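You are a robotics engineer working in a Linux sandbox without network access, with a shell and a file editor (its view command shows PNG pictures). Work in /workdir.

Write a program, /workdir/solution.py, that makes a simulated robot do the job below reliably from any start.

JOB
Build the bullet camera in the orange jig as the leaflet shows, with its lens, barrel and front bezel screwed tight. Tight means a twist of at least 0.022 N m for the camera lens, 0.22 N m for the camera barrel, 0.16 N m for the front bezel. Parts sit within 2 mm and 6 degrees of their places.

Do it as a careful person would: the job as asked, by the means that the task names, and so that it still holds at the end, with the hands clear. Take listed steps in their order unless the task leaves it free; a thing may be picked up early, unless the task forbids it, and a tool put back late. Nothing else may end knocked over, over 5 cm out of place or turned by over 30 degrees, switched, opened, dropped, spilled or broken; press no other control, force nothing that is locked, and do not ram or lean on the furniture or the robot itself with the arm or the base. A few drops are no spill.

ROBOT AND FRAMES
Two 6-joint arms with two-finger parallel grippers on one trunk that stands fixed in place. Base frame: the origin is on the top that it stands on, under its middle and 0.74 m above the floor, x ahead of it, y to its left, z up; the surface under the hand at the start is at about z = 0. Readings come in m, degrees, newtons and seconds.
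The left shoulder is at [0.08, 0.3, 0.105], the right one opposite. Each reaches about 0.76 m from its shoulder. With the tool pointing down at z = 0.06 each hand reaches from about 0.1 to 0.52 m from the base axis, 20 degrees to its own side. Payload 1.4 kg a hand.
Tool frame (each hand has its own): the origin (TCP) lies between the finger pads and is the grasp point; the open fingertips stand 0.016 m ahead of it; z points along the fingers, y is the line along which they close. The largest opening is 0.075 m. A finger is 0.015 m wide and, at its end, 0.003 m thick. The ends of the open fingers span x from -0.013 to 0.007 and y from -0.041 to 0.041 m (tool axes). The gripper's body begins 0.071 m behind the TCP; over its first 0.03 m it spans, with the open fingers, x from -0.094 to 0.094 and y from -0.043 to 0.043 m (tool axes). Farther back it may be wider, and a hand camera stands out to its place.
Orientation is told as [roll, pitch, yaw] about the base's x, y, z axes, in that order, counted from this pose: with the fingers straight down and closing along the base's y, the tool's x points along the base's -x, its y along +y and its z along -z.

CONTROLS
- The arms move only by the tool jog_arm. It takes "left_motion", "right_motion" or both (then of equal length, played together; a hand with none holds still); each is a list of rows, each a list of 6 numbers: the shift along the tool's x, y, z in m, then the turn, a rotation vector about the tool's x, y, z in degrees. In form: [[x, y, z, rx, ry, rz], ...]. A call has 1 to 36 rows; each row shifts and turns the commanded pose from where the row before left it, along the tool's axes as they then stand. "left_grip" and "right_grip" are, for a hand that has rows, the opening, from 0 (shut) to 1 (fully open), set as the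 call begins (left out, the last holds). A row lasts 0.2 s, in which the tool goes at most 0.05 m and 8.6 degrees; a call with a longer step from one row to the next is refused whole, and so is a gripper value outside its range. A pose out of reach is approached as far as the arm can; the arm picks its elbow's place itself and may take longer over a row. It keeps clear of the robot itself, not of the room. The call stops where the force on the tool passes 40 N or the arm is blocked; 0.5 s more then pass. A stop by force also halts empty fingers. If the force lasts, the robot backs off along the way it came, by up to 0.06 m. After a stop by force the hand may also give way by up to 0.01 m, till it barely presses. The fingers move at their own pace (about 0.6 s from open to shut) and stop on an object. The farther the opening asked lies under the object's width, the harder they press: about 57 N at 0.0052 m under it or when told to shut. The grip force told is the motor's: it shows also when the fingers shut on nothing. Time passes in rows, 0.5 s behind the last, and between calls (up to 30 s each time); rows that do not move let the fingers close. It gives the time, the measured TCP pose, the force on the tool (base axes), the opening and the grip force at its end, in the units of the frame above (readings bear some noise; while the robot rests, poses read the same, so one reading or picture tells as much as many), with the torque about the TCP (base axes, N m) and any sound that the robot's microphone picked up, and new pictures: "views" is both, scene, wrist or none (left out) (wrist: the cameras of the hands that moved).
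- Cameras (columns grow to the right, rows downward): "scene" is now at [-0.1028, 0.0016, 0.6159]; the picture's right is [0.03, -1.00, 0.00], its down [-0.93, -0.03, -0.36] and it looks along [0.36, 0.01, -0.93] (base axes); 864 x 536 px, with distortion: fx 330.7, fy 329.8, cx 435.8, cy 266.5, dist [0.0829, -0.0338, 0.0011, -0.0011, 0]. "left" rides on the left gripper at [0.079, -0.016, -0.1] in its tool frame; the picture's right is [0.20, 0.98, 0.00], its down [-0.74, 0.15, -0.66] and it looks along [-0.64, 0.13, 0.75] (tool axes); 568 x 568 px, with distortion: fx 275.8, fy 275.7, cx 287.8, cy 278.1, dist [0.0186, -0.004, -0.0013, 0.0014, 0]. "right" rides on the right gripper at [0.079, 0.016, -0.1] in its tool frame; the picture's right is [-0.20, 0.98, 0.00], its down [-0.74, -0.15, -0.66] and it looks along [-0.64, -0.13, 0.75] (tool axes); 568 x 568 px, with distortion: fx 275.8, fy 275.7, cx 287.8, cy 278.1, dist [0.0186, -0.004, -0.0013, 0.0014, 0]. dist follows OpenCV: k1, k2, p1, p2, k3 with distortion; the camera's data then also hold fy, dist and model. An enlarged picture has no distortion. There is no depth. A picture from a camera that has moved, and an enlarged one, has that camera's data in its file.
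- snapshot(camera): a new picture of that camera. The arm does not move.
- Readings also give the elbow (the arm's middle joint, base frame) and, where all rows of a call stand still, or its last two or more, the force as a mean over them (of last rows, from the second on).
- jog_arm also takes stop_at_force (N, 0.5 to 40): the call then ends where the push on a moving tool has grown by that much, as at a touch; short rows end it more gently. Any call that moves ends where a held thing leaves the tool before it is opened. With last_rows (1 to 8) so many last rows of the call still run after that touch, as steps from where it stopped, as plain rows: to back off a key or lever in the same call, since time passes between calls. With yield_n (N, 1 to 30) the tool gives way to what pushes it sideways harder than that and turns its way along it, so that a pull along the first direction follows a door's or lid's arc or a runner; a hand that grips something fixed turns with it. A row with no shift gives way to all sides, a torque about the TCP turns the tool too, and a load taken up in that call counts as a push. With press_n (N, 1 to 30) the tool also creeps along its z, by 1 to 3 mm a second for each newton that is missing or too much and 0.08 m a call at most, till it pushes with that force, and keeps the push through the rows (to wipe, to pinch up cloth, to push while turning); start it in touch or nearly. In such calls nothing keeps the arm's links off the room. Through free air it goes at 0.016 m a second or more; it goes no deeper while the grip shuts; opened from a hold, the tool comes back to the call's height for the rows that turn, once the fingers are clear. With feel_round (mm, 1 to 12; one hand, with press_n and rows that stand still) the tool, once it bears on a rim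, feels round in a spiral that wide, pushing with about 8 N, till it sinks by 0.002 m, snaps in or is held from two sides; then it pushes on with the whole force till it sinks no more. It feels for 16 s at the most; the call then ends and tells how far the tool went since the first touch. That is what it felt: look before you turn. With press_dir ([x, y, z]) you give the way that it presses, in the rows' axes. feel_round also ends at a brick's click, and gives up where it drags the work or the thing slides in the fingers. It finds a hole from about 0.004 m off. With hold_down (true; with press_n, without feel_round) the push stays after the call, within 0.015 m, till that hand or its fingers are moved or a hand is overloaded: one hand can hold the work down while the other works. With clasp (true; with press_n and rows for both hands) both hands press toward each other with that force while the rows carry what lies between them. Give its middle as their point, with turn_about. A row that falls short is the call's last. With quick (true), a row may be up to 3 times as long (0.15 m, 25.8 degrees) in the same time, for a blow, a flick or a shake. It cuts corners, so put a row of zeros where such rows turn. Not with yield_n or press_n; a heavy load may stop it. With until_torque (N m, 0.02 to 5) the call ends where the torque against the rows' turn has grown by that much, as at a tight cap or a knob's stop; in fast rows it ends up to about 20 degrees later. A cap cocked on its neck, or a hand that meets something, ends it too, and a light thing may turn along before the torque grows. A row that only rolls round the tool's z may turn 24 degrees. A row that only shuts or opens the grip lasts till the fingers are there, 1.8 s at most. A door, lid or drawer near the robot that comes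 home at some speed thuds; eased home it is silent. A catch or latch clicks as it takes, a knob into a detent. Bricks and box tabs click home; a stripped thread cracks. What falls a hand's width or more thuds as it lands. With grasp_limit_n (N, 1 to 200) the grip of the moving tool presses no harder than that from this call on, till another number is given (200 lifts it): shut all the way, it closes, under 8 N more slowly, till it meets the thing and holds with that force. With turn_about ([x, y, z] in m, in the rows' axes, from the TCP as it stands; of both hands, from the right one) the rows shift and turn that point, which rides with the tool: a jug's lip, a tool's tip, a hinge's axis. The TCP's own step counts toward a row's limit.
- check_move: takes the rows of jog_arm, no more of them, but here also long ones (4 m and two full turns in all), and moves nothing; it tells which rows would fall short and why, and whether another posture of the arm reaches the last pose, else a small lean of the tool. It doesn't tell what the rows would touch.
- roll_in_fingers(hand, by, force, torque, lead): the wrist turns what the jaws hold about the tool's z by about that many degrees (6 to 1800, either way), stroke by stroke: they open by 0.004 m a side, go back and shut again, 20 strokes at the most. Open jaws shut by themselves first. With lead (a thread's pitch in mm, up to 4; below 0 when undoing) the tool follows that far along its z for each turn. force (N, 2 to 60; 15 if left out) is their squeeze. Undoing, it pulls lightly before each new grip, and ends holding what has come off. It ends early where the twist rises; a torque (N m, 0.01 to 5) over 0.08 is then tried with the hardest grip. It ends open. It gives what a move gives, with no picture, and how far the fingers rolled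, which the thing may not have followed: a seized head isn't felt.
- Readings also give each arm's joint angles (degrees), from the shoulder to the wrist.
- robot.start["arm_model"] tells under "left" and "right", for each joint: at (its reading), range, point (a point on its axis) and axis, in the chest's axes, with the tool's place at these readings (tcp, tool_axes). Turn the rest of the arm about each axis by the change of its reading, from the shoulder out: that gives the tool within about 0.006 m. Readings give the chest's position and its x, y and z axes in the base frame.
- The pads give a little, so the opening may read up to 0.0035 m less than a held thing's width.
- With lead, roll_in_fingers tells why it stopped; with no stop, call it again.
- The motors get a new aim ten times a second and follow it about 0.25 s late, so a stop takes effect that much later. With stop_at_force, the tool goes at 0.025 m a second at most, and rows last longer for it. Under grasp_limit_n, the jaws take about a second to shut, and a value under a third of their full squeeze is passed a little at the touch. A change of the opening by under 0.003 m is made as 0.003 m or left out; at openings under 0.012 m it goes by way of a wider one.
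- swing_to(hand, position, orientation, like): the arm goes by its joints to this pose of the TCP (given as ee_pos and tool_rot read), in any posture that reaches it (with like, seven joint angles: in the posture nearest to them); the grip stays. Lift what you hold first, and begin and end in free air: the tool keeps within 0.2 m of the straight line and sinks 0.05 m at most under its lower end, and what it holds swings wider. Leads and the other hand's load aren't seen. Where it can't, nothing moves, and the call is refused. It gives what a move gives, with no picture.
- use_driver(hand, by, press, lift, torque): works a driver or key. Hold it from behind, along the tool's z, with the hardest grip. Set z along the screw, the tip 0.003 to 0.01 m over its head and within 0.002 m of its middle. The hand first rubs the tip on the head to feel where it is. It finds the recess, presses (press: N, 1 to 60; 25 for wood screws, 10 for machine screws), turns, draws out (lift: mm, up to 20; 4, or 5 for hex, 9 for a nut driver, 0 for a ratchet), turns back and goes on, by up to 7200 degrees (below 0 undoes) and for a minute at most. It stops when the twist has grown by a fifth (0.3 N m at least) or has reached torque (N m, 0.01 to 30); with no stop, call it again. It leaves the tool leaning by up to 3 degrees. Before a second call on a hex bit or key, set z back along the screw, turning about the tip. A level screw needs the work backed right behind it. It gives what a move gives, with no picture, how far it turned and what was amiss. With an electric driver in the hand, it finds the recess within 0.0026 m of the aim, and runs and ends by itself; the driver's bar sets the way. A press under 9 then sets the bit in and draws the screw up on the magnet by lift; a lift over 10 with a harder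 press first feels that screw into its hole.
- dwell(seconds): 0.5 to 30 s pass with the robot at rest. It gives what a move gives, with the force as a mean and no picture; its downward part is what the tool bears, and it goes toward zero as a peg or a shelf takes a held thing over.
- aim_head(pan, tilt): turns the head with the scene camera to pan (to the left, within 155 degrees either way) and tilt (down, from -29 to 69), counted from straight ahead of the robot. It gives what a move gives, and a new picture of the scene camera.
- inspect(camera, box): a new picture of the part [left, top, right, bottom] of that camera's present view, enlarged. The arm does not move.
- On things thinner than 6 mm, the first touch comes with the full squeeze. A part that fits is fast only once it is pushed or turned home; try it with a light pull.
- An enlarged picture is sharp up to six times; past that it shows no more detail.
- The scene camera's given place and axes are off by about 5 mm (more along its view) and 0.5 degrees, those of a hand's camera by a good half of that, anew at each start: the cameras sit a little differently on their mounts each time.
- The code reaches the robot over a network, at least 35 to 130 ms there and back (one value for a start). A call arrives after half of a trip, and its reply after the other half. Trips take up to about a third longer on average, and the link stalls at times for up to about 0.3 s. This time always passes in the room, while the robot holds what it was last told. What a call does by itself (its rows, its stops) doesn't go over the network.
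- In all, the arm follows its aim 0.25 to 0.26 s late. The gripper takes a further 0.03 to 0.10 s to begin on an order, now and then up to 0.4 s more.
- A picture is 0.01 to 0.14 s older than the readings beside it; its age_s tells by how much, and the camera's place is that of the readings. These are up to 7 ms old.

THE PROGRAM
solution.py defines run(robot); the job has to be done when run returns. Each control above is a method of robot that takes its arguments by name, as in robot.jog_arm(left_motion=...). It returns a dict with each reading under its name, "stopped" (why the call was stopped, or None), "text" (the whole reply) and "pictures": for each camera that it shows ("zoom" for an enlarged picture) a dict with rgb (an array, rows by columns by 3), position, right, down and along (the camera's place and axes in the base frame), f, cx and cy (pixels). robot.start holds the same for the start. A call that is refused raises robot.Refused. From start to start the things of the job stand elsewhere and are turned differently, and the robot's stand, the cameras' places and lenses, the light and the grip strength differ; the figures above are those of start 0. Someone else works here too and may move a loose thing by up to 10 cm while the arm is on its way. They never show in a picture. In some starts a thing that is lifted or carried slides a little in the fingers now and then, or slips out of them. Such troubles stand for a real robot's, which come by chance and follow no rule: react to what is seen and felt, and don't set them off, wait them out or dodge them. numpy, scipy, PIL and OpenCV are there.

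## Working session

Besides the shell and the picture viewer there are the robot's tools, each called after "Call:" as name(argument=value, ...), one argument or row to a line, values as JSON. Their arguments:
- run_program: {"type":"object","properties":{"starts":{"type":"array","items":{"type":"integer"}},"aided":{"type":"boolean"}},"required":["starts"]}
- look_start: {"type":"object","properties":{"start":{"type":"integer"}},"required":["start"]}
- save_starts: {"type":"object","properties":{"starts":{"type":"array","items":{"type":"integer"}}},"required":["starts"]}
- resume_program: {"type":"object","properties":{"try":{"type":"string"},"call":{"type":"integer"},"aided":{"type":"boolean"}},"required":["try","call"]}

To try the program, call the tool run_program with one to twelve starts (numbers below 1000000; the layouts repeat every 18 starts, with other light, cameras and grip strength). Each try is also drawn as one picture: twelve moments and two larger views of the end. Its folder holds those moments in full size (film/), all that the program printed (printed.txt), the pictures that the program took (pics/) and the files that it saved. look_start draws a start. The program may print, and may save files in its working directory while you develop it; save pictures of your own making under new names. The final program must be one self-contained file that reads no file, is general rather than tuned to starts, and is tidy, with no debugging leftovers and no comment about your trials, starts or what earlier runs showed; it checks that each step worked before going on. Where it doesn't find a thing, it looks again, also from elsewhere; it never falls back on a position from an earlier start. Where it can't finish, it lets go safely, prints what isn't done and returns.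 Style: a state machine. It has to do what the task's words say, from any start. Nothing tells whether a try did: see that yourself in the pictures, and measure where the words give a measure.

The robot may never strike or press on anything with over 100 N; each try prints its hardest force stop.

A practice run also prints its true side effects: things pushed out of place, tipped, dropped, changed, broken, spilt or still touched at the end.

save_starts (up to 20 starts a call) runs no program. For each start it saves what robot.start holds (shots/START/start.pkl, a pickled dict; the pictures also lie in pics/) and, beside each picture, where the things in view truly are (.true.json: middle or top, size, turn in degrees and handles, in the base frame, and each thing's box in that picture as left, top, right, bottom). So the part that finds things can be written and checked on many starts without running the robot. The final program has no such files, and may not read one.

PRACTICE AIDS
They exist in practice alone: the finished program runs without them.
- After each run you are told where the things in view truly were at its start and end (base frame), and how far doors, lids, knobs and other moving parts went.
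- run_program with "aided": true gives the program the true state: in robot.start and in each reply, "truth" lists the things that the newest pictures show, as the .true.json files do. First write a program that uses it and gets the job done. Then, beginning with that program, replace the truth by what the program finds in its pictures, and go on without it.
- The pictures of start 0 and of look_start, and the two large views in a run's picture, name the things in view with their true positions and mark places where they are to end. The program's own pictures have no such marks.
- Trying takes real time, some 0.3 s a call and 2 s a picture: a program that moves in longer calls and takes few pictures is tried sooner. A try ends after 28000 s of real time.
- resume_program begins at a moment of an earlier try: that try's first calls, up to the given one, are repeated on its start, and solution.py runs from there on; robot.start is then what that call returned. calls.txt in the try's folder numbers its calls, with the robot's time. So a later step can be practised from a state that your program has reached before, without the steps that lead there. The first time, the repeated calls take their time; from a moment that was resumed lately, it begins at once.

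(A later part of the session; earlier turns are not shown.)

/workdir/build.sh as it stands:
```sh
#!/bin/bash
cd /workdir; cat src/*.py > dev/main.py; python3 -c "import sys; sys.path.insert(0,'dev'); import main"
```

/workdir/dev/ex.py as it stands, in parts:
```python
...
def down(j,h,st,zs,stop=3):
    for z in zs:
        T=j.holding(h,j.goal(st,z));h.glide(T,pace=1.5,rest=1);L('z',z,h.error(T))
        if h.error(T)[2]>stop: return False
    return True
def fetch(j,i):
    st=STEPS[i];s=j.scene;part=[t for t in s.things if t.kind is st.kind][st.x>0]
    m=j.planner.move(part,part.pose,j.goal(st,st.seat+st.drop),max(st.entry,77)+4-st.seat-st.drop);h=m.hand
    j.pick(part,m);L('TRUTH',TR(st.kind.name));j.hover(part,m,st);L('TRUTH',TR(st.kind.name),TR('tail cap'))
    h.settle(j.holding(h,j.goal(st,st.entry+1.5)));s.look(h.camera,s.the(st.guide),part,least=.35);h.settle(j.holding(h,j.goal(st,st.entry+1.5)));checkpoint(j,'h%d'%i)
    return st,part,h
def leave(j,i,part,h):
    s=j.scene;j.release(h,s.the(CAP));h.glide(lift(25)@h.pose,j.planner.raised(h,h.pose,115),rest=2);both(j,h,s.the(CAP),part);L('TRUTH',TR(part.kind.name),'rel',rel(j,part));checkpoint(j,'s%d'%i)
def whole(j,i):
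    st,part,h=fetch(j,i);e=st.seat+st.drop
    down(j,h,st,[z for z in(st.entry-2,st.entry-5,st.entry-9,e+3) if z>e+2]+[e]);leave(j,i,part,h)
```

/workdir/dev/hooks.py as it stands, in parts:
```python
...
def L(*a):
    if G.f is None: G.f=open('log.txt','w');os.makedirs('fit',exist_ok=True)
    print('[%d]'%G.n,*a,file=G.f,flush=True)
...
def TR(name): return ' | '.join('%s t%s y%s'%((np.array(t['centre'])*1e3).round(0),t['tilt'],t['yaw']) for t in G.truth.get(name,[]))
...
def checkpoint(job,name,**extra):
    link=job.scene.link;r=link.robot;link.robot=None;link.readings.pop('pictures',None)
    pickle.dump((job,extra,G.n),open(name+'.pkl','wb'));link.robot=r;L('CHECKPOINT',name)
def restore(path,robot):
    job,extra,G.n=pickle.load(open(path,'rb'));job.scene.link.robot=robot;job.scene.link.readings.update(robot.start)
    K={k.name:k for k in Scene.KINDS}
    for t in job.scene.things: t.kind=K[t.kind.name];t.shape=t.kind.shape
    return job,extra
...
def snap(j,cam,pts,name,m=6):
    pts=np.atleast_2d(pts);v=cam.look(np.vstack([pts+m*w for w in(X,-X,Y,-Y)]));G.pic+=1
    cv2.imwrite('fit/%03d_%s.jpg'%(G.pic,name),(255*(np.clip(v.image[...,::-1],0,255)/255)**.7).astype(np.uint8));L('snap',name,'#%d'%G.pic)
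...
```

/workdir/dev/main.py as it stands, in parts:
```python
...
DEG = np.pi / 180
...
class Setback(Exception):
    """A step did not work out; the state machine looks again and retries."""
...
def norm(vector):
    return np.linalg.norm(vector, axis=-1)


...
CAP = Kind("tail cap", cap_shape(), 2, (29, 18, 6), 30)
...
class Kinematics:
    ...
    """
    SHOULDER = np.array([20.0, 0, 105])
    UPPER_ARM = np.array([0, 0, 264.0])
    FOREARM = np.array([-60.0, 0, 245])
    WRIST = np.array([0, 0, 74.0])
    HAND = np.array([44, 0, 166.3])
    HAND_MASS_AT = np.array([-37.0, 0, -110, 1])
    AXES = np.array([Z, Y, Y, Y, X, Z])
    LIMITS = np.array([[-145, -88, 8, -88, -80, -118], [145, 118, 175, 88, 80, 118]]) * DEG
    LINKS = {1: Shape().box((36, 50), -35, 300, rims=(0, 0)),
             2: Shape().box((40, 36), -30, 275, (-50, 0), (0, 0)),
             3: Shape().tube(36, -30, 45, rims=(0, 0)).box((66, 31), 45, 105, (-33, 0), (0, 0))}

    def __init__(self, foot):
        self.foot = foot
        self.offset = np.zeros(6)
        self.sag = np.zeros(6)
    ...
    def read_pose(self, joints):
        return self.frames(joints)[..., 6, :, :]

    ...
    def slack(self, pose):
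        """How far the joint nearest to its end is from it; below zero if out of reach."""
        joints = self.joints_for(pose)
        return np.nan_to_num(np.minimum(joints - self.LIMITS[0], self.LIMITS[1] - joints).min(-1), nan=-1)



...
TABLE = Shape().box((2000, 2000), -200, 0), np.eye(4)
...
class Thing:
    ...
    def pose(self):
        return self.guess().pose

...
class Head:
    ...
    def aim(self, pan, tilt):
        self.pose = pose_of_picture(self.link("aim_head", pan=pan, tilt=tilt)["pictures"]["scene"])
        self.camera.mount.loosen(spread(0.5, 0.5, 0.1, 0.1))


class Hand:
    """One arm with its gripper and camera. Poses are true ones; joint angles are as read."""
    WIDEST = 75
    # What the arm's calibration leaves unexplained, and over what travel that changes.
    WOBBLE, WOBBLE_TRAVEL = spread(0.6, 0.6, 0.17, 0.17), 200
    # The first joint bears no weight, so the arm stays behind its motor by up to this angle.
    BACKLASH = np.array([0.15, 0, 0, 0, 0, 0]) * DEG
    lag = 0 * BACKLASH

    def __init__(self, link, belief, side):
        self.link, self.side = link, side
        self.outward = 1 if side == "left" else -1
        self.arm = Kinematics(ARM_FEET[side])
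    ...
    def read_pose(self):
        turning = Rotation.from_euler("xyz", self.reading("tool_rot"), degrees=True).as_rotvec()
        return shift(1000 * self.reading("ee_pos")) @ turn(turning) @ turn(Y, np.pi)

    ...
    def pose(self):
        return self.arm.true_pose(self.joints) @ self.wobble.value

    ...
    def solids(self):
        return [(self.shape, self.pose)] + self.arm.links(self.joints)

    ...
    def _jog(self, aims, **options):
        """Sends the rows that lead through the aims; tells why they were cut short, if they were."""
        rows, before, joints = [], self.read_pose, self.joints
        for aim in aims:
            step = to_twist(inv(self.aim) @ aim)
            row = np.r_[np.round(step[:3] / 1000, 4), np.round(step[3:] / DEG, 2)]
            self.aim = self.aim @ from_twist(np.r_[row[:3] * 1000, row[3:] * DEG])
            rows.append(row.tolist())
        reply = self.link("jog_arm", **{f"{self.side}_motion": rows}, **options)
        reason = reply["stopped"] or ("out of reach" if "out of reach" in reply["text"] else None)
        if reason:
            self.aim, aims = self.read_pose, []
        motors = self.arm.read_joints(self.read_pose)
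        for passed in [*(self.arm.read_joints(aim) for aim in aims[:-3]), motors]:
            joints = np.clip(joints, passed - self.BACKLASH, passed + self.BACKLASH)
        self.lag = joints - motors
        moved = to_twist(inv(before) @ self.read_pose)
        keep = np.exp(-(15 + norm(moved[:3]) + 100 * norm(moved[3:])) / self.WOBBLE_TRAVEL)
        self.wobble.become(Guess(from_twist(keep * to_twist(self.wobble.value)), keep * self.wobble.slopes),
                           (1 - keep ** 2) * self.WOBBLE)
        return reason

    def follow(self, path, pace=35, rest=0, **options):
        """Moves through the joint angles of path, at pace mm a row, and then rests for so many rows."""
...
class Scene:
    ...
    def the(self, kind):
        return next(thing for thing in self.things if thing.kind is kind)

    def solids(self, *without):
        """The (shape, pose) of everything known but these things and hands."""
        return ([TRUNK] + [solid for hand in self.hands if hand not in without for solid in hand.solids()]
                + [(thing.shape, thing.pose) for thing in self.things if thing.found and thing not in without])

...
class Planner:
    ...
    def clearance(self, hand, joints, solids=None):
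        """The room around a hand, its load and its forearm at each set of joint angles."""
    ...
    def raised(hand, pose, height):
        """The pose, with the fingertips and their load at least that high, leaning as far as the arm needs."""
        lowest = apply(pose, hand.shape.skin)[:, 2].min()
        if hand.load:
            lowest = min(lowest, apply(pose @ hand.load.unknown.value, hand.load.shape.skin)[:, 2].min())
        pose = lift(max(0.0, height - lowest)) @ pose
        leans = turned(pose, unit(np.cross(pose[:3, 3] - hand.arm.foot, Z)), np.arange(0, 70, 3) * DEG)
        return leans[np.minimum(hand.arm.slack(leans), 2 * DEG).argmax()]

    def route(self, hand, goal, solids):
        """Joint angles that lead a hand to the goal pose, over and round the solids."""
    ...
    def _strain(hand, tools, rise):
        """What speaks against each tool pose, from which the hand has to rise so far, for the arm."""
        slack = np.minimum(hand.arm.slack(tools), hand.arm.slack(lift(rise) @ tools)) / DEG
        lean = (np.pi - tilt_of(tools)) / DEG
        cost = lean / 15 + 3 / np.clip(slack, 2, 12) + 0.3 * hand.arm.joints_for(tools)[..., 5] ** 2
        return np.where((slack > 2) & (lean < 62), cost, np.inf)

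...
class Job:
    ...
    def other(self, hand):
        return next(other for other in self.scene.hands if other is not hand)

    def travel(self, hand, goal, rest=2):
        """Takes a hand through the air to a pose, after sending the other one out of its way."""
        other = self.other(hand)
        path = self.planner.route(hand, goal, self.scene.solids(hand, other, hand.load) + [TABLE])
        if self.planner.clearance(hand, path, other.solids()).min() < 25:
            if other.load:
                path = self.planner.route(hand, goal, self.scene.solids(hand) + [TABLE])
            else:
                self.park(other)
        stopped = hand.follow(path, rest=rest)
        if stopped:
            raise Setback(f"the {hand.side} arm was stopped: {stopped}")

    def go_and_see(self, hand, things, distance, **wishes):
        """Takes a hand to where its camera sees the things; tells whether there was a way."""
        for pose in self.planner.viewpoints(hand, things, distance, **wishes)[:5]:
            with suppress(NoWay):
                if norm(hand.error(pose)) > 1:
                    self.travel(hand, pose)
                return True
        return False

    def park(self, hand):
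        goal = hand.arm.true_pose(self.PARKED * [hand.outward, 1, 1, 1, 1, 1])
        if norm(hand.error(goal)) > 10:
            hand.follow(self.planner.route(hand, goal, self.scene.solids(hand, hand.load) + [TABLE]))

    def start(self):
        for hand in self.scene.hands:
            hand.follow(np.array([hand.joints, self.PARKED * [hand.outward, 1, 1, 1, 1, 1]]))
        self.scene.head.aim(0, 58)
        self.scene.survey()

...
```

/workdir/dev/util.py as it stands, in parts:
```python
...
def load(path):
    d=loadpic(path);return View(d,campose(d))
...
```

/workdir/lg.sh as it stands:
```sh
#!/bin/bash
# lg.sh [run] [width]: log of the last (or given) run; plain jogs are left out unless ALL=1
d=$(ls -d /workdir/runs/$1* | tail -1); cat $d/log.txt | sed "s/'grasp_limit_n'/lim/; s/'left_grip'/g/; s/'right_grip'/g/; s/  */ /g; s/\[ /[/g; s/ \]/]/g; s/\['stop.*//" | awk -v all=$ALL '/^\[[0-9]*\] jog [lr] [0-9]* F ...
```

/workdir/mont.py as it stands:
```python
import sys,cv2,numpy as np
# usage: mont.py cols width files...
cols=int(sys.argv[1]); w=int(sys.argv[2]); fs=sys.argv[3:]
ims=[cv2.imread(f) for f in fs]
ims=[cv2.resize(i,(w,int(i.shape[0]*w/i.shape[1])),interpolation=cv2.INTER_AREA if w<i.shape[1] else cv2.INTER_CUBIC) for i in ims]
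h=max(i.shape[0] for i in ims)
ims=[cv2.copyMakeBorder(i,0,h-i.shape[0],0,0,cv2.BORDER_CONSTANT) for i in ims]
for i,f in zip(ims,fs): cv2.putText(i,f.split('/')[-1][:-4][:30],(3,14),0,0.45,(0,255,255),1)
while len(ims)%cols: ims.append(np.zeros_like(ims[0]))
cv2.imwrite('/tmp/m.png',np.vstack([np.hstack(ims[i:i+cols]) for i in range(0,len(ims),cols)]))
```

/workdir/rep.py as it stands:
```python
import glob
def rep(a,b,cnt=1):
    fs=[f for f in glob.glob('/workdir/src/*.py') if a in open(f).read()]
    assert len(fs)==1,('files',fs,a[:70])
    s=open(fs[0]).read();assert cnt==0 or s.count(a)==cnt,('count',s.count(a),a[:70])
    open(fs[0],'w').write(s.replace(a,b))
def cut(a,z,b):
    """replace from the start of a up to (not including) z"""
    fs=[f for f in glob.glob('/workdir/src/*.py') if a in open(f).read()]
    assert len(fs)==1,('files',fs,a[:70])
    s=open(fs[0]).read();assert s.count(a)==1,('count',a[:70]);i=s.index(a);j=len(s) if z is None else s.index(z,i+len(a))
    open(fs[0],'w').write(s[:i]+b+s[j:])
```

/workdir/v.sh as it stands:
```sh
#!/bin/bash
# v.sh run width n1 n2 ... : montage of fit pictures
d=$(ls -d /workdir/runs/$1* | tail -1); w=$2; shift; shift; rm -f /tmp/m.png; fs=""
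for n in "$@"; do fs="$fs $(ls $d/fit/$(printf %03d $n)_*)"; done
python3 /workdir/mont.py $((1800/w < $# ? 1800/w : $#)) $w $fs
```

Call:
resume_program(
  try="021_start10",
  call=193,
  aided=true,
)

```text
start 10: the program ran to its end; ended at 369 s after 15 calls; force stops 0; side effects: cam low0 is still touched; picture: runs/024_start10/film.png
truly, at the start (base frame, m): tail cap middle [0.389, -0.106, 0.039], turned -26.0 degrees; sealing ring middle [0.296, 0.307, 0.018], turned -96.0 degrees; power board middle [0.204, 0.228, 0.021], turned -96.0 degrees; sensor board middle [0.375, 0.039, 0.007], turned -68.0 degrees; diode ring middle [0.287, 0.219, 0.019], turned -96.0 degrees; lens hood middle [0.207, 0.08, 0.009], turned 81.0 degrees; brass spacer middle [0.111, -0.101, 0.006], turned 99.0 degrees; nylon spacer middle [0.214, 0.018, 0.007], turned -37.0 degrees; brass spacer middle [0.14, 0.084, 0.006], turned -100.0 degrees; nylon spacer middle [0.457, -0.108, 0.007], turned 22.0 degrees; camera lens middle [0.241, -0.179, 0.024], turned 87.0 degrees; camera barrel middle [0.407, -0.207, 0.033], turned 78.0 degrees; front bezel middle [0.413, 0.163, 0.007], turned -17.0 degrees; ribbed parts board middle [0.25, 0.268, 0.008], turned -96.0 degrees; leaflet middle [0.581, 0.139, 0.133], turned -88.0 degrees; peg board middle [0.268, -0.13, 0.008], turned -93.0 degrees
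truly, at the end (base frame, m): tail cap middle [0.278, 0.079, 0.049], turned 90.0 degrees; sealing ring middle [0.279, 0.079, 0.035], turned -140.0 degrees; power board middle [0.278, 0.079, 0.054], turned -90.0 degrees; sensor board middle [0.375, 0.039, 0.007], turned -68.0 degrees; diode ring middle [0.287, 0.219, 0.019], turned -96.0 degrees; lens hood middle [0.207, 0.08, 0.009], turned 81.0 degrees; brass spacer middle [0.277, 0.061, 0.095], turned 101.0 degrees; nylon spacer middle [0.214, 0.018, 0.007], turned -37.0 degrees; brass spacer middle [0.279, 0.096, 0.057], turned -101.0 degrees; nylon spacer middle [0.457, -0.108, 0.007], turned 22.0 degrees; camera lens middle [0.241, -0.179, 0.024], turned 87.0 degrees; camera barrel middle [0.407, -0.207, 0.033], turned 78.0 degrees; front bezel middle [0.413, 0.163, 0.007], turned -17.0 degrees; peg board middle [0.268, -0.13, 0.008], turned -93.0 degrees; ribbed parts board middle [0.25, 0.268, 0.008], turned -96.0 degrees; leaflet middle [0.581, 0.139, 0.133], turned -88.0 degrees
EXC Setback('the right arm was stopped: out of reach')
```

```bash
cd /workdir && ALL=1 ./lg.sh 024 400 | tail -6; tail -3 runs/024_start10/calls.txt | cut -c1-600; tail -2 runs/024_start10/log.txt | cut -c1-1500
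```

```text
[206] see l tail cap True s0.72 v0.27 m1.6 [-0.6 1.4 1.3] [281.2 76.9 10.5] t0.2 y-90.2 #4
[206] see l brass spacer True s0.74 v0.64 m0.8 [-0.1 -0.4 4.1] [280.2 57.6 95.1] t0.4 y0.2 #5
[207] jog l 2 F [3.7, -4.3, 0.8] [0.05, 0.03, -0.02] w8.8 35.7 t 358.9 
[207] route right 2.5s 30.0 21.0 30.0
[208] jog r 27 F [1.1, -0.5, -0.1] [-0.01, -0.04, 0.0] w17.7 0.0 t 368.7 ["right hand out of reach, approached as far as the arm can: row 9 (row 9: the arm would meet the robot's body; short by 0.009 m and 3.0 degrees)"]
[208] EXC Setback('the right arm was stopped: out of reach') [('run', 79), ('run', 6), ('fetch', 13), ('hover', 1513), ('go_and_see', 1414), ('travel', 1407)]
206 357.5 s inspect
207 358.9 s jog_arm
208 368.7 s jog_arm
[208]  jog r 27  F [1.1, -0.5, -0.1] [-0.01, -0.04, 0.0] w17.7 0.0 t 368.7  ["right hand out of reach, approached as far as the arm can: row 9 (row 9: the arm would meet the robot's body; short by 0.009 m and 3.0 degrees)"]
[208] EXC Setback('the right arm was stopped: out of reach') [('run', 79), ('run', 6), ('fetch', 13), ('hover', 1513), ('go_and_see', 1414), ('travel', 1407)]
```

```bash
cd /workdir && cat > /tmp/e.py <<'EOF'
from rep import *
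rep('''        reason = reply["stopped"] or ("out of reach" if "out of reach" in reply["text"] else None)
''','''        fell_short = "out of reach" in reply["text"] and norm(self.aim[:3, 3] - self.read_pose[:3, 3]) > 5
        reason = reply["stopped"] or ("out of reach" if fell_short else None)
''')
EOF
python3 /tmp/e.py && ./build.sh
```

```text
(no output)
```

Call:
resume_program(
  try="021_start10",
  call=193,
  aided=true,
)

```text
start 10: the program ran to its end; ended at 478 s after 112 calls; force stops 0; side effects: cam low0 is still touched; picture: runs/025_start10/film.png
truly, at the start (base frame, m): tail cap middle [0.389, -0.106, 0.039], turned -26.0 degrees; sealing ring middle [0.296, 0.307, 0.018], turned -96.0 degrees; power board middle [0.204, 0.228, 0.021], turned -96.0 degrees; sensor board middle [0.375, 0.039, 0.007], turned -68.0 degrees; diode ring middle [0.287, 0.219, 0.019], turned -96.0 degrees; lens hood middle [0.207, 0.08, 0.009], turned 81.0 degrees; brass spacer middle [0.111, -0.101, 0.006], turned 99.0 degrees; nylon spacer middle [0.214, 0.018, 0.007], turned -37.0 degrees; brass spacer middle [0.14, 0.084, 0.006], turned -100.0 degrees; nylon spacer middle [0.457, -0.108, 0.007], turned 22.0 degrees; camera lens middle [0.241, -0.179, 0.024], turned 87.0 degrees; camera barrel middle [0.407, -0.207, 0.033], turned 78.0 degrees; front bezel middle [0.413, 0.163, 0.007], turned -17.0 degrees; ribbed parts board middle [0.25, 0.268, 0.008], turned -96.0 degrees; leaflet middle [0.581, 0.139, 0.133], turned -88.0 degrees; peg board middle [0.268, -0.13, 0.008], turned -93.0 degrees
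truly, at the end (base frame, m): tail cap middle [0.278, 0.081, 0.049], turned 90.0 degrees; sealing ring middle [0.279, 0.08, 0.035], turned -139.0 degrees; power board middle [0.278, 0.081, 0.054], turned -90.0 degrees; sensor board middle [0.375, 0.039, 0.007], turned -68.0 degrees; diode ring middle [0.287, 0.219, 0.019], turned -96.0 degrees; lens hood middle [0.207, 0.08, 0.009], turned 81.0 degrees; brass spacer middle [0.279, 0.066, 0.096], turned 106.0 degrees; nylon spacer middle [0.214, 0.018, 0.007], turned -37.0 degrees; brass spacer middle [0.279, 0.098, 0.057], turned -102.0 degrees; camera lens middle [0.241, -0.179, 0.024], turned 87.0 degrees; front bezel middle [0.413, 0.163, 0.007], turned -17.0 degrees; peg board middle [0.268, -0.13, 0.008], turned -93.0 degrees; ribbed parts board middle [0.25, 0.268, 0.008], turned -96.0 degrees; leaflet middle [0.581, 0.139, 0.133], turned -88.0 degrees; output plug middle [0.31, 0.492, 0.019], turned -90.0 degrees; orange fuse middle [0.246, 0.492, 0.017], turned -90.0 degrees
```

```bash
cd /workdir && ./lg.sh 025 170 | tail -n +9
```

```text
[205] TRUTH [111. -103. 29.] t0 y100.0 | [279. 96. 57.] t0 y-101.0
[207] see l tail cap True s0.73 v0.29 m1.7 [-0.6 1.6 1.] [281.2 76.9 10.5] t0.2 y-90.3 #4
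[207] see l brass spacer True s0.70 v0.63 m0.6 [-0.1 -0.3 2.9] [281.5 59.9 95.5] t0.4 y0.0 #5
[210] see l tail cap True s0.73 v0.37 m3.2 [0.9 -0.6 0.2] [281.5 77. 10.5] t0.2 y-90.1 #6
[210] see l brass spacer True s0.75 v0.63 m0.5 [-0. -0.2 2.5] [281.1 59. 90.6] t0.4 y0.1 #7
[211] see r tail cap True s0.72 v0.52 m1.4 [-1.4 -1. 0.2] [281.8 77.1 10.5] t0.2 y-90.1 #8
[211] see r brass spacer True s0.43 v0.36 m0.5 [-0.1 1. -1.] [281.4 59.5 91.3] t0.4 y0.1 #9
[211] TRUTH [278. 62. 97.] t0 y102.0 | [279. 96. 57.] t0 y-101.0 [278. 79. 49.] t0 y90.0
[212] settled [0.2 -0.5 2.3] [-0.3 -0.3 0.3] -0.07
[213] see l tail cap True s0.74 v0.37 m1.2 [0.3 -0. -0.5] [281.9 77.1 10.5] t0.2 y-90.1 #10
[213] see l brass spacer True s0.74 v0.63 m0.7 [-0.1 -0.3 2.9] [281.1 60. 89.3] t0.3 y0.0 #11
[215] settled [-0.2 -0.5 0.3] [-0.2 -0.5 0.3] -0.07 [0.1 0.2 -0.5] -0.15
[215] CHECKPOINT h4
[215] settled [0.1 0.2 -0.5]
[215] OFFSET [0. 0. 0.]
[216] z 75 [0.18 -0.18 1.02] F [0.9, 0.4, 1.6] [0.0, 0.01, -0.04] w8.8 33.3
[217] z 73 [0.29 -0.08 0.93] F [0.9, -0.7, 1.2] [0.01, 0.02, 0.01] w8.8 33.5
[218] z 71 [0.02 0.38 0.73] F [0.4, -0.6, 0.9] [0.01, -0.01, -0.01] w8.8 33.0
[218] TRUTH [278. 62. 88.] t0 y102.0 | [279. 96. 57.] t0 y-101.0 [278. 79. 49.] t0 y90.0
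[220] see l tail cap True s0.78 v0.38 m0.5 [0. -0.3 -0.1] [281.8 77.4 10.5] t0.2 y-90.0 #12
[220] see l brass spacer True s0.77 v0.63 m0.6 [-0.1 -0.3 3.] [281.9 60. 88.6] t0.4 y0.1 #13
[222] settled [-0.2 -0.8 -0.3] [1.5 -0.5 1.4] -0.15 [0.3 -0.2 0.1] 0.08
[222] OFFSET [0. 1. 0.]
[223] z 75 [-0.43 0.72 -0.13] F [-1.4, 2.0, -1.1] [-0.04, 0.02, -0.01] w8.8 34.0
[224] z 73 [-0.25 0.4 0.15] F [-3.1, 3.3, -1.1] [-0.03, -0.02, 0.02] w8.8 33.7
[225] z 71 [-0.52 0.79 -0.25] F [1.1, -0.6, 0.2] [0.0, 0.02, -0.02] w8.8 33.6
[225] TRUTH [279. 63. 87.] t0 y103.0 | [279. 96. 57.] t0 y-101.0 [278. 79. 49.] t0 y90.0
[227] see l tail cap True s0.76 v0.38 m0.2 [-0. 0. -0.2] [281.8 77.4 10.5] t0.2 y-90.0 #14
[227] see l brass spacer True s0.73 v0.63 m0.5 [-0.1 -0.3 2.7] [282.2 60.8 87.7] t0.2 y0.1 #15
[231] settled [0.6 1.6 -1.3] [-1.6 0.4 -1.4] 0.15 [0.6 -0.9 -0.5] 0.15 [-0.2 -0.7 -0.6] -0.15 [-0.6 0.3 -0.5] -0.15
[231] OFFSET [-0. -1. -0.]
[232] z 75 [0.21 0.15 1.31] F [0.4, -1.6, 0.0] [0.03, 0.02, -0.03] w8.8 33.4
[233] z 73 [0.15 0.31 1.31] F [1.0, -1.2, 1.6] [0.01, 0.0, 0.0] w8.8 33.4
[234] z 71 [0.16 0.33 1.21] F [0.9, 0.1, 0.4] [0.02, 0.06, -0.01] w8.8 33.3
[234] TRUTH [278. 63. 88.] t0 y103.0 | [278. 96. 57.] t0 y-102.0 [278. 80. 49.] t0 y90.0
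[236] see l tail cap True s0.79 v0.37 m0.3 [-0.1 0.1 -0.] [281.7 77.4 10.5] t0.2 y-90.2 #16
[236] see l brass spacer True s0.76 v0.63 m0.6 [-0. -0.3 3.] [281.6 59.6 90.1] t0.2 y0.3 #17
[238] settled [1.4 -0.9 1.1] [2. 0. 1.5] -0.15 [0.1 -0.1 0.] 0.02
[238] OFFSET [1. 0. 0.]
[239] z 75 [0.1 0.27 -0.56] F [1.7, -2.7, 0.8] [0.03, -0.01, 0.0] w8.8 33.2
[240] z 73 [-0.14 0.57 -0.75] F [1.9, -2.0, 1.1] [0.03, -0.04, 0.03] w8.8 33.6
[241] z 71 [-0.17 0.58 0.35] F [1.2, -1.8, 1.2] [0.0, 0.04, 0.02] w8.8 33.4
[241] TRUTH [278. 64. 87.] t0 y103.0 | [278. 97. 57.] t0 y-102.0 [278. 80. 49.] t0 y89.0
[243] see l tail cap True s0.78 v0.43 m0.8 [0.2 -0.4 -0.7] [281.8 77.9 10.5] t0.2 y-90.4 #18
[243] see l brass spacer True s0.76 v0.62 m0.6 [-0.1 -0.2 2.9] [281.5 61.2 89.2] t0.2 y0.5 #19
[247] settled [-1.1 0.9 0.2] [0.2 0.6 0.2] 0.15 [0.2 0.6 0.3] 0.15 [-1. 0.1 -1.1] 0.15 [-0.2 -0. -1.1] 0.05
[247] OFFSET [-1. -0. -0.]
[248] z 75 [-0.24 0.44 0.32] F [1.2, -1.7, 0.4] [0.01, 0.03, 0.0] w8.5 33.1
[249] z 73 [-0.34 0.52 1.12] F [1.3, -0.4, 1.0] [0.03, 0.05, -0.02] w8.5 33.3
[250] z 71 [-0.34 0.62 1.72] F [-0.9, 0.9, 0.4] [0.01, -0.01, -0.01] w8.5 32.7
[250] TRUTH [278. 63. 89.] t0 y104.0 | [278. 97. 57.] t0 y-102.0 [278. 80. 49.] t0 y89.0
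[252] see l tail cap True s0.78 v0.39 m0.5 [-0.3 -0.2 0.6] [281.6 77.8 10.5] t0.2 y-90.5 #20
[252] see l brass spacer True s0.79 v0.50 m0.6 [0. -0.3 2.8] [282.3 58.7 89.9] t0.5 y0.5 #21
[256] settled [1.1 -1.7 1.] [1. -1.2 0.3] -0.15 [0.7 -0.7 0.1] -0.15 [-0.5 -0.5 -0.9] -0.15 [0.1 0.3 0.3] -0.15
[256] OFFSET [0. 1.7 0.]
[257] z 75 [-0.64 0.91 0.15] F [1.3, -2.9, 1.9] [0.04, -0.02, -0.01] w8.5 32.9
[258] z 73 [-0.59 0.88 0.65] F [0.1, -1.3, 0.8] [0.06, -0.03, -0.01] w8.5 33.7
[259] z 71 [-0.47 0.71 1.34] F [-0.6, 2.0, -0.3] [0.0, 0.01, -0.03] w8.5 33.5
[259] TRUTH [279. 64. 89.] t1 y104.0 | [279. 98. 57.] t0 y-102.0 [279. 80. 49.] t0 y90.0
[261] see l tail cap True s0.77 v0.47 m0.8 [0.2 -0.3 -0.7] [281.7 78.2 10.5] t0.1 y-90.0 #22
[261] see l brass spacer True s0.79 v0.51 m0.6 [-0.1 -0.2 2.8] [282.4 61.2 89.9] t0.4 y0.7 #23
[265] settled [1.6 2.1 1.] [-0.9 1.2 1.4] 0.15 [-0.7 0.7 1.] 0.06 [-1.1 0.6 0.6] 0.15 [-0.2 -0.2 0.9] 0.15
[265] OFFSET [-0. -1.7 -0.]
[266] z 75 [0.31 -0.78 0.59] F [0.9, -0.2, 2.4] [0.05, 0.05, 0.05] w8.5 33.7
[267] z 73 [0.01 -0.4 -0.] F [-0.1, 0.1, 1.8] [0.05, 0.0, -0.05] w8.5 33.1
[268] z 71 [0.19 -0.5 -0.31] F [-0.6, -0.1, 2.3] [0.02, 0.03, 0.03] w8.5 33.7
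[268] TRUTH [277. 63. 87.] t0 y104.0 | [278. 98. 57.] t1 y-102.0 [278. 80. 49.] t1 y90.0
[270] see l tail cap True s0.78 v0.43 m0.4 [0.1 0.3 -0.2] [281.8 78.1 10.5] t0.2 y-90.2 #24
[270] see l brass spacer True s0.80 v0.52 m0.6 [-0.1 -0.3 2.8] [280.2 60.6 87.] t0.2 y0.4 #25
[274] settled [0.9 -2.3 -2.] [0.6 -0.5 -1.6] -0.15 [0.7 -0.6 -0.9] 0.10 [0.7 -0.5 -0.9] 0.10 [-0.4 -0.5 -0.2] 0.15
[274] OFFSET [1.7 0. 0.]
[275] z 75 [-0.19 -0.56 0.19] F [0.5, -0.1, 0.9] [0.01, 0.02, 0.0] w8.5 33.2
[276] z 73 [-0.21 -0.73 0.89] F [1.0, -1.8, 1.0] [-0.01, 0.02, -0.01] w8.5 33.3
[277] z 71 [0.05 -0.65 1.09] F [0.5, -0.4, 1.1] [0.01, 0.02, 0.05] w8.5 33.2
[277] TRUTH [278. 64. 88.] t0 y105.0 | [278. 98. 57.] t0 y-102.0 [279. 81. 49.] t0 y90.0
[279] see l tail cap True s0.76 v0.48 m0.6 [0.2 -0.4 -0.3] [281.8 78.5 10.5] t0.2 y-90.2 #26
[279] see l brass spacer True s0.79 v0.52 m0.6 [-0. -0.2 2.8] [282.2 61.2 89.5] t0.5 y0.5 #27
[283] settled [-0.9 1.3 0.6] [2.2 0.6 0.8] 0.15 [0.6 0.6 -0.3] 0.15 [-0.4 0.6 -0.6] 0.06 [-1.2 0.2 -0.5] -0.14
[283] OFFSET [-1.7 -0. -0.]
[284] z 75 [-0.7 1.31 0.27] F [0.5, -1.3, 0.6] [0.03, 0.02, 0.01] w8.5 32.6
[285] z 73 [-0.49 0.72 1.75] F [0.6, -0.5, 1.5] [0.04, 0.04, -0.01] w8.5 33.3
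[286] z 71 [-0.08 0.27 1.45] F [-0.8, 1.3, 0.3] [0.08, -0.01, 0.03] w8.5 33.4
[286] TRUTH [278. 63. 89.] t0 y105.0 | [278. 98. 57.] t0 y-102.0 [279. 81. 49.] t0 y90.0
[288] see l tail cap True s0.74 v0.46 m0.5 [-0.2 0.4 -0.5] [281.7 78.3 10.5] t0.2 y-90.2 #28
[288] see l brass spacer True s0.79 v0.52 m0.5 [-0.1 -0.2 2.6] [281.1 61. 89.2] t0.4 y0.5 #29
[292] settled [-1.6 -2.6 0.3] [-1.4 -1.1 0.5] -0.15 [-1. -0. 0.7] -0.15 [-0.6 0.3 0.5] -0.15 [-1.3 0.1 -0.5] 0.15
[292] OFFSET [0. 2.6 0.]
[293] z 75 [-0.03 0.61 0.63] F [-3.7, 5.0, -1.8] [-0.07, 0.01, -0.07] w8.5 32.8
[294] z 73 [0.11 0.16 1.53] F [-0.4, 0.3, 1.4] [0.0, 0.01, 0.0] w8.5 33.7
[295] z 71 [0.04 0.2 1.23] F [-0.6, 0.1, 1.1] [0.07, -0.01, -0.01] w8.5 33.0
[295] TRUTH [280. 64. 89.] t0 y105.0 | [279. 98. 57.] t1 y-102.0 [279. 81. 49.] t1 y90.0
[297] see l tail cap True s0.73 v0.52 m1.1 [0.6 -0.7 -0.2] [282. 79. 10.5] t0.2 y-89.9 #30
[297] see l brass spacer True s0.80 v0.52 m0.5 [-0.1 -0.3 2.6] [284.7 60.6 89.1] t0.1 y0.5 #31
[301] settled [4.9 -0.1 0.1] [1.2 0. -1.3] 0.12 [0.8 -0.1 0.2] 0.10 [-0.1 -0.6 0.] 0.15 [-0.5 0.1 -0.1] 0.15
[301] OFFSET [2.6 0. 0.]
[302] z 75 [0.99 -0.97 1.92] F [-0.1, 0.1, 0.4] [0.02, 0.02, -0.03] w8.5 32.9
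[303] z 73 [0.53 -0.54 3.21] F [3.6, -3.1, 7.6] [-0.04, 0.05, -0.01] w8.5 33.0
[303] TRUTH [279. 67. 93.] t0 y106.0 | [279. 98. 57.] t0 y-102.0 [278. 81. 49.] t0 y90.0
[305] see l tail cap True s0.71 v0.48 m0.5 [-0.1 0.5 -0.3] [282. 78.7 10.5] t0.2 y-90.0 #32
[305] see l brass spacer True s0.76 v0.54 m0.4 [-0. -0.2 2.] [282.3 64.2 90.1] t0.4 y0.4 #33
```

```bash
cd /workdir && cat > solution.py <<'EOF'
import sys; sys.path.insert(0,'/workdir/dev')
from ex import *
@guarded
def run(robot):
    j,_=restore('/workdir/runs/025_start10/h4.pkl',robot);s=j.scene;cap=s.the(CAP)
    h=s.hands[0];part=h.load;st=STEPS[4]
    down(j,h,st,[75,71,44,40.6]);leave(j,4,part,h)
    whole(j,5)
    st,part,h=fetch(j,6)
    for c in h.camera,j.other(h).camera: snap(j,c,part.pose[:3,3],'lens',25)
EOF
```

```text
(no output)
```

Call:
resume_program(
  try="025_start10",
  call=215,
  aided=true,
)

```text
start 10: the program ran to its end; ended at 472 s after 62 calls; force stops 0; side effects: cam lens is still touched; picture: runs/026_start10/film.png
truly, at the start (base frame, m): tail cap middle [0.389, -0.106, 0.039], turned -26.0 degrees; sealing ring middle [0.296, 0.307, 0.018], turned -96.0 degrees; power board middle [0.204, 0.228, 0.021], turned -96.0 degrees; sensor board middle [0.375, 0.039, 0.007], turned -68.0 degrees; diode ring middle [0.287, 0.219, 0.019], turned -96.0 degrees; lens hood middle [0.207, 0.08, 0.009], turned 81.0 degrees; brass spacer middle [0.111, -0.101, 0.006], turned 99.0 degrees; nylon spacer middle [0.214, 0.018, 0.007], turned -37.0 degrees; brass spacer middle [0.14, 0.084, 0.006], turned -100.0 degrees; nylon spacer middle [0.457, -0.108, 0.007], turned 22.0 degrees; camera lens middle [0.241, -0.179, 0.024], turned 87.0 degrees;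 camera barrel middle [0.407, -0.207, 0.033], turned 78.0 degrees; front bezel middle [0.413, 0.163, 0.007], turned -17.0 degrees; ribbed parts board middle [0.25, 0.268, 0.008], turned -96.0 degrees; leaflet middle [0.581, 0.139, 0.133], turned -88.0 degrees; peg board middle [0.268, -0.13, 0.008], turned -93.0 degrees
truly, at the end (base frame, m): tail cap middle [0.278, 0.079, 0.049], turned 90.0 degrees; sealing ring middle [0.279, 0.079, 0.035], turned -139.0 degrees; power board middle [0.278, 0.079, 0.054], turned -90.0 degrees; sensor board middle [0.279, 0.079, 0.069], turned -90.0 degrees; diode ring middle [0.287, 0.219, 0.019], turned -96.0 degrees; lens hood middle [0.207, 0.08, 0.009], turned 81.0 degrees; brass spacer middle [0.278, 0.062, 0.057], turned 101.0 degrees; nylon spacer middle [0.214, 0.018, 0.007], turned -37.0 degrees; camera lens middle [0.28, 0.078, 0.095], turned 132.0 degrees; front bezel middle [0.413, 0.163, 0.007], turned -17.0 degrees; ribbed parts board middle [0.25, 0.268, 0.008], turned -96.0 degrees; peg board middle [0.268, -0.131, 0.008], turned -93.0 degrees; orange fuse middle [0.246, 0.492, 0.017], turned -90.0 degrees; purple fuse middle [0.246, 0.534, 0.017], turned -90.0 degrees; output plug middle [0.31, 0.492, 0.019], turned -90.0 degrees; output plug middle [0.31, 0.534, 0.019], turned -90.0 degrees
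EXC Setback('the left arm was stopped: out of reach')
```

```bash
cd /workdir && ./lg.sh 026 150 | grep -v settled
```

```text
[216] z 75 [-0.44 -0.67 0.32] F [-1.9, 2.6, -1.9] [0.05, -0.03, 0.01] w8.8 33.8
[217] z 71 [-0.69 0.08 -0.46] F [1.7, -2.3, 1.1] [0.05, -0.02, 0.0] w8.8 34.2
[218] z 44 [-0.1 -0.45 0.62] F [0.5, -0.9, 0.6] [0.02, -0.01, -0.01] w8.8 34.5
[219] z 40.6 [-0.13 -0.11 0.13] F [0.7, -1.8, 2.0] [-0.02, 0.03, 0.02] w8.8 33.6
[220] jog l 2 {lim: 200, g: 0.24} F [-1.2, 1.7, -0.5] [-0.06, -0.01, -0.01] w17.7 0.6 t 383.2 
[222] see l tail cap True s0.73 v0.34 m0.7 [-0.6 -0.1 0.1] [281.5 77.1 10.5] t0.2 y-90.0 #1
[222] see l brass spacer True s0.68 v0.57 m0.3 [0.1 -0.8 1.5] [281.5 59.8 50.5] t0.1 y0.2 #2
[223] see r tail cap True s0.76 v0.62 m1.2 [-0.2 -0.1 -0.6] [281.9 77.2 10.5] t0.2 y-90.0 #3
[223] see r brass spacer True s0.87 v0.56 m0.4 [0.2 0.5 -0.9] [281.9 60. 50.7] t0.2 y0.2 #4
[223] TRUTH [278. 62. 57.] t0 y101.0 | [278. 96. 57.] t0 y-101.0 rel [17.2 0.1 40.2] t0.1 y90.2
[223] CHECKPOINT s4
[223] plan sensor board 1.4 3.3s ('left', 'lean 0', '[-43. 41. 72. 65. 1. 24.]', '[-51. 15. 97. 67. 1. 38.]')
[225] see l sensor board True s0.79 v0.94 m0.4 [-0.6 0.7 -0.] [377.9 36.7 0.3] t0.3 y112.2 #5
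[226] jog l 2 {lim: 200, g: 0.36} F [2.2, -0.1, 0.2] [0.01, -0.01, 0.03] w26.7 0.1 t 394.8 
[229] see l sensor board True s0.79 v0.93 m2.2 [1. -0.1 -0.1] [378.2 36.8 0.3] t0.0 y112.2 #6
[233] jog l 2 {lim: 20, g: 0.0} F [0.8, 0.3, 0.2] [-0.04, -0.01, -0.02] w18.0 16.7 t 402.5 
[235] see l sensor board True s0.80 v0.77 m0.7 [0.2 -0.1 -0.2] [378.3 36.8 22.7] t0.2 y112.1 #7
[235] TRUTH [376. 39. 29.] t0 y-68.0
[237] see l tail cap True s0.68 v0.39 m1.6 [0.8 0.1 -1.3] [282.2 77.3 10.5] t0.2 y-90.0 #8
[237] see l sensor board True s0.75 v0.77 m0.3 [0. -0. 0.2] [283.6 78.8 96.7] t0.3 y90.2 #9
[240] see l tail cap True s0.72 v0.33 m1.5 [-0. 0.6 -0.4] [282.2 77.2 10.5] t0.2 y-90.0 #10
[240] see l sensor board True s0.76 v0.78 m0.3 [0. -0. 0.1] [283.3 79. 91.6] t0.2 y90.2 #11
[241] see r tail cap True s0.76 v0.62 m1.8 [1.7 -0.1 -0.7] [282. 77.4 10.4] t0.2 y-90.0 #12
[241] see r sensor board True s0.76 v0.65 m1.4 [-0.1 0.7 0.2] [283.1 79.4 92.] t0.3 y90.1 #13
[241] TRUTH [280. 81. 98.] t1 y-90.0 [278. 79. 49.] t0 y90.0
[246] see l tail cap True s0.78 v0.34 m1.7 [-0.7 0.4 -0.2] [281.9 77.3 10.4] t0.2 y-90.0 #14
[246] see l sensor board True s0.75 v0.77 m0.7 [0. -0.1 0.4] [282.4 78.2 88.2] t0.2 y90.0 #15
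[250] CHECKPOINT h5
[251] z 75 [0.17 -0.45 0.43] F [0.3, -1.4, 0.9] [0.01, -0.01, -0.02] w18.0 16.5
[252] z 72 [0.06 -0.53 -0.27] F [0.0, -0.4, 0.8] [0.01, 0.02, -0.01] w18.0 16.9
[253] z 68 [0.29 -0.5 0.14] F [1.4, -2.1, 0.6] [-0.01, 0.04, -0.02] w18.0 16.5
[254] z 56 [0.15 -0.14 1.25] F [0.6, -0.7, 1.3] [0.02, -0.01, 0.05] w18.0 16.4
[255] z 53 [0.42 -0.74 2.14] F [-0.9, 1.4, 0.9] [0.04, 0.02, 0.0] w18.0 16.4
[256] jog l 2 {lim: 200, g: 0.36} F [-1.2, 0.5, 1.4] [0.01, 0.03, 0.0] w27.0 0.0 t 434.6 
[258] see l tail cap True s0.78 v0.34 m0.5 [-0.2 0.2 -0.] [281.8 77.1 10.4] t0.2 y-90.1 #16
[258] see l sensor board True s0.70 v0.95 m0.8 [-0.3 -1.6 1.9] [281.8 76.9 63.4] t0.2 y90.2 #17
[259] see r tail cap True s0.70 v0.56 m1.9 [-0.3 0.3 -0.7] [282.2 77.1 10.5] t0.1 y-90.0 #18
[259] see r sensor board True s0.79 v0.91 m1.0 [-0.1 0.1 -0.4] [282.3 76.7 63.5] t0.1 y90.3 #19
[259] TRUTH [279. 79. 69.] t0 y-90.0 rel [0.4 0.2 53.] t0.2 y-179.7
[259] CHECKPOINT s5
[259] plan camera lens 2.1 0.3s ('right', 'lean 7', '[37. -8. 130. 48. 3. 5.]', '[63. 43. 47. 79. 1. -13.]')
[262] see r camera lens True s0.82 v0.91 m0.7 [1. 0.5 -2.5] [242.9 -181. 9.1] t0.3 y0.0 #20
[263] jog r 2 {lim: 200, g: 0.33} F [0.3, -0.4, -0.4] [0.01, 0.01, 0.02] w24.8 0.1 t 449.2 
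[267] see r camera lens True s0.83 v0.92 m2.2 [-0.9 0.9 -0.8] [243. -181.5 9.8] t0.0 y0.0 #21
[271] jog r 2 {lim: 20, g: 0.0} F [0.1, 0.9, 0.3] [0.02, 0.01, 0.01] w16.0 16.1 t 458.2 
[273] see r camera lens True s0.68 v0.78 m1.3 [-0. 0.5 0.5] [243.1 -181.9 29.7] t0.4 y-0.1 #22
[273] TRUTH [241. -180. 44.] t0 y87.0
[275] see r sensor board True s0.81 v0.92 m1.9 [-0.9 -0.9 0.1] [282.5 76.4 63.3] t0.1 y90.1 #23
[275] see r camera lens True s0.63 v0.78 m0.6 [-0.1 -0.1 0.8] [283.4 76.7 99.3] t3.1 y44.8 #24
[276] route left 2.8s 30.0 21.0 30.0
[277] jog l 19 F [0.2, 2.0, 1.7] [-0.03, -0.06, -0.07] w27.0 0.1 t 471.7 ['left hand out of reach, approached as far as the arm can: row 6 (row 6: joi
[277] EXC Setback('the left arm was stopped: out of reach') [('run', 79), ('run', 9), ('fetch', 13), ('hover', 1514), ('go_and_see', 1415), ('travel',
```

```bash
cd /workdir && tail -2 runs/026_start10/log.txt | cut -c1-900; ALL=1 ./lg.sh 026 200 | grep "jog l" | tail -4 | cut -c1-100;  python3 -c "
import pickle;s=pickle.load(open('shots/0/start.pkl','rb'))
for j in s['arm_model']['left']['joints'] if 'joints' in s['arm_model']['left'] else [s['arm_model']['left']]: print(j)"
```

```text
[277]  jog l 19  F [0.2, 2.0, 1.7] [-0.03, -0.06, -0.07] w27.0 0.1 t 471.7  ['left hand out of reach, approached as far as the arm can: row 6 (row 6: joint 4 at its end (1 is at the shoulder); short by 0.01 m and 3.0 degrees)']
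[277] EXC Setback('the left arm was stopped: out of reach') [('run', 79), ('run', 9), ('fetch', 13), ('hover', 1514), ('go_and_see', 1415), ('travel', 1408)]
[256] jog l 2 {lim: 200, g: 0.36} F [-1.2, 0.5, 1.4] [0.01, 0.03, 0.0] w27.0 0.0 t 434.6 
[257] jog l 8 F [-1.7, 0.2, -1.0] [-0.04, -0.04, 0.03] w27.0 0.0 t 436.8 
[260] jog l 24 F [0.7, 0.1, -1.0] [0.01, 0.0, 0.0] w27.0 0.1 t 444.6 
[277] jog l 19 F [0.2, 2.0, 1.7] [-0.03, -0.06, -0.07] w27.0 0.1 t 471.7 ['left hand out of reach, a
{'at': [0.22, 24.85, 0.0, 72.95, 82.06, 89.82, 0.38], 'range': [[-148.0, 173.0], [-88.0, 118.0], [0.0, 0.0], [2.0, 175.0], [-88.0, 88.0], [2.0, 178.0], [-118.0, 118.0]], 'point': [[0.06, 0.3, -0.0409], [0.08, 0.2999, 0.0], [0.08, 0.2999, 0.0], [0.191, 0.2995, 0.2396], [0.4418, 0.2985, 0.2657], [0.4815, 0.2984, 0.1918], [0.4421, 0.2985, 0.1564]], 'axis': [[0.0, 0.0, -1.0], [0.0038, 1.0, 0.0], [0.0, 0.0, 0.0], [0.0038, 1.0, 0.0], [0.0038, 1.0, 0.0], [1.0, -0.0038, 0.0023], [-0.0023, 0.0031, 1.0]], 'slides': [False, False, False, False, False, False, False], 'tcp': [0.3984, 0.2979, 0.0253], 'tool_axes': [[-1.0, -0.0028, -0.0023], [-0.0028, 1.0, -0.0031], [0.0023, -0.0031, -1.0]]}
```

```bash
cd /workdir && cat > /tmp/e.py <<'EOF'
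from rep import *
rep('''        fell_short = "out of reach" in reply["text"] and norm(self.aim[:3, 3] - self.read_pose[:3, 3]) > 5
        reason = reply["stopped"] or ("out of reach" if fell_short else None)
''','''        reason = reply["stopped"] or (self.SHORT if self.SHORT in reply["text"] else None)
''')
rep('''    WIDEST = 75
''','''    WIDEST = 75
    SHORT = "out of reach"
''')
rep("[[-145, -88, 8, -88, -80, -118], [145, 118, 175, 88, 80, 118]]","[[-145, -87, 8, -87, -80, -117], [145, 117, 174, 87, 80, 117]]")
cut('''        other = self.other(hand)
        path = self.planner.route(hand, goal''','''    def go_and_see''','''        other = self.other(hand)
        for _ in range(3):
            path = self.planner.route(hand, goal, self.scene.solids(hand, other, hand.load) + [TABLE])
            if self.planner.clearance(hand, path, other.solids()).min() < 25:
                if other.load:
                    path = self.planner.route(hand, goal, self.scene.solids(hand) + [TABLE])
                else:
                    self.park(other)
            stopped = hand.follow(path, rest=rest)
            if stopped != hand.SHORT:
                break
        if stopped:
            raise Setback(f"the {hand.side} arm was stopped: {stopped}")

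''')
rep("np.where((slack > 2) & (lean < 62)","np.where((slack > 1) & (lean < 62)")
rep("np.minimum(hand.arm.slack(leans), 2 * DEG)","np.minimum(hand.arm.slack(leans), DEG)")
EOF
python3 /tmp/e.py && ./build.sh; cat > solution.py <<'EOF'
import sys; sys.path.insert(0,'/workdir/dev')
from ex import *
@guarded
def run(robot):
    j,_=restore('/workdir/runs/026_start10/s5.pkl',robot);s=j.scene;cap=s.the(CAP)
    st,part,h=fetch(j,6)
    for c in h.camera,j.other(h).camera: snap(j,c,part.pose[:3,3],'lens',25)
    for z in 66,64,62,60,58:
        ok=down(j,h,st,[z]);L('TRUTH',TR('camera lens'),TR('sensor board'))
        if not ok: break
    for c in h.camera,j.other(h).camera: snap(j,c,part.pose[:3,3],'lens',25)
    checkpoint(j,'d6')
EOF
```

```text
(no output)
```

Call:
resume_program(
  try="026_start10",
  call=259,
  aided=true,
)

```text
start 10: the program ran to its end; ended at 490 s after 35 calls; force stops 0; side effects: cam lens is still touched; picture: runs/027_start10/film.png
truly, at the start (base frame, m): tail cap middle [0.389, -0.106, 0.039], turned -26.0 degrees; sealing ring middle [0.296, 0.307, 0.018], turned -96.0 degrees; power board middle [0.204, 0.228, 0.021], turned -96.0 degrees; sensor board middle [0.375, 0.039, 0.007], turned -68.0 degrees; diode ring middle [0.287, 0.219, 0.019], turned -96.0 degrees; lens hood middle [0.207, 0.08, 0.009], turned 81.0 degrees; brass spacer middle [0.111, -0.101, 0.006], turned 99.0 degrees; nylon spacer middle [0.214, 0.018, 0.007], turned -37.0 degrees; brass spacer middle [0.14, 0.084, 0.006], turned -100.0 degrees; nylon spacer middle [0.457, -0.108, 0.007], turned 22.0 degrees; camera lens middle [0.241, -0.179, 0.024], turned 87.0 degrees; camera barrel middle [0.407, -0.207, 0.033], turned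 78.0 degrees; front bezel middle [0.413, 0.163, 0.007], turned -17.0 degrees; ribbed parts board middle [0.25, 0.268, 0.008], turned -96.0 degrees; leaflet middle [0.581, 0.139, 0.133], turned -88.0 degrees; peg board middle [0.268, -0.13, 0.008], turned -93.0 degrees
truly, at the end (base frame, m): tail cap middle [0.278, 0.079, 0.049], turned 90.0 degrees; sealing ring middle [0.279, 0.079, 0.035], turned -139.0 degrees; power board middle [0.278, 0.079, 0.054], turned -90.0 degrees; sensor board middle [0.279, 0.08, 0.069], turned -90.0 degrees; diode ring middle [0.287, 0.219, 0.019], turned -96.0 degrees; lens hood middle [0.207, 0.08, 0.009], turned 81.0 degrees; brass spacer middle [0.279, 0.062, 0.057], turned 101.0 degrees; nylon spacer middle [0.214, 0.018, 0.007], turned -37.0 degrees; brass spacer middle [0.278, 0.096, 0.057], turned -101.0 degrees; nylon spacer middle [0.457, -0.108, 0.007], turned 22.0 degrees; camera lens middle [0.279, 0.08, 0.088], turned 132.0 degrees; camera barrel middle [0.407, -0.207, 0.033], turned 78.0 degrees; front bezel middle [0.413, 0.163, 0.007], turned -17.0 degrees; ribbed parts board middle [0.25, 0.268, 0.008], turned -96.0 degrees; peg board middle [0.268, -0.13, 0.008], turned -93.0 degrees; leaflet middle [0.581, 0.139, 0.133], turned -88.0 degrees
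```

```bash
cd /workdir && ./lg.sh 027 150 | grep -v settled | tail -n +7
```

```text
[270] TRUTH [243. -178. 45.] t0 y87.0
[272] see r sensor board True s0.80 v0.93 m2.0 [-1.1 -0.8 -0.1] [282.6 76.4 63.3] t0.0 y90.1 #4
[272] see r camera lens True s0.66 v0.78 m0.8 [-0. 0. -0.7] [284.6 75.4 95.3] t0.2 y44.9 #5
[273] route left 2.9s 30.0 15.0 28.0
[275] see r sensor board True s0.79 v0.78 m4.3 [1.5 0.1 -0.1] [282.3 76.5 63.3] t0.1 y90.1 #6
[275] see r camera lens True s0.71 v0.78 m0.8 [0. 0.1 -0.8] [283.6 74.3 79.7] t0.3 y45.1 #7
[276] see l sensor board True s0.75 v0.82 m1.1 [0.4 -0.4 -0.] [282.4 76.5 63.3] t0.1 y90.2 #8
[276] see l camera lens True s0.62 v0.51 m2.7 [0.2 -0.4 -0.2] [283.9 74.4 79.6] t0.6 y45.1 #9
[276] TRUTH [280. 77. 94.] t0 y132.0 [278. 79. 49.] t0 y90.0
[281] see r sensor board True s0.81 v0.81 m1.7 [0.6 -0.5 0.1] [282.3 76.5 63.3] t0.2 y90.2 #10
[281] see r camera lens True s0.68 v0.78 m1.4 [0.1 0.1 -1.2] [283.7 76.8 79.5] t0.3 y45.1 #11
[285] CHECKPOINT h6
[286] snap lens #12
[287] snap lens #13
[288] z 66 [-0.52 -0.02 0.15] F [1.3, 2.0, 1.6] [-0.06, -0.04, -0.02] w16.0 16.7
[288] TRUTH [279. 79. 91.] t0 y132.0 [279. 79. 69.] t0 y-90.0
[289] z 64 [-0.22 0.13 0.99] F [0.1, 0.7, -0.2] [-0.03, -0.02, 0.0] w16.0 16.7
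[289] TRUTH [279. 79. 90.] t0 y132.0 [279. 79. 69.] t0 y-90.0
[290] z 62 [-0.06 0.46 1.27] F [0.4, 1.7, 5.0] [-0.09, 0.04, -0.02] w16.0 16.8
[290] TRUTH [279. 80. 88.] t0 y132.0 [279. 80. 69.] t0 y-90.0
[291] z 60 [-0.33 0.38 2.81] F [-2.8, -2.2, 2.5] [-0.12, 0.0, 0.0] w16.0 16.4
[291] TRUTH [279. 80. 88.] t1 y132.0 [279. 80. 69.] t0 y-90.0
[292] z 58 [-0.32 0.38 4.42] F [-2.9, -3.1, 4.0] [-0.08, -0.02, -0.02] w16.0 16.5
[292] TRUTH [279. 80. 88.] t0 y132.0 [279. 80. 69.] t0 y-90.0
[293] snap lens #14
[294] snap lens #15
[294] CHECKPOINT d6
```

```bash
cd /workdir && ./v.sh 027 400 12 13 14 15
```

```text
(no output)
```

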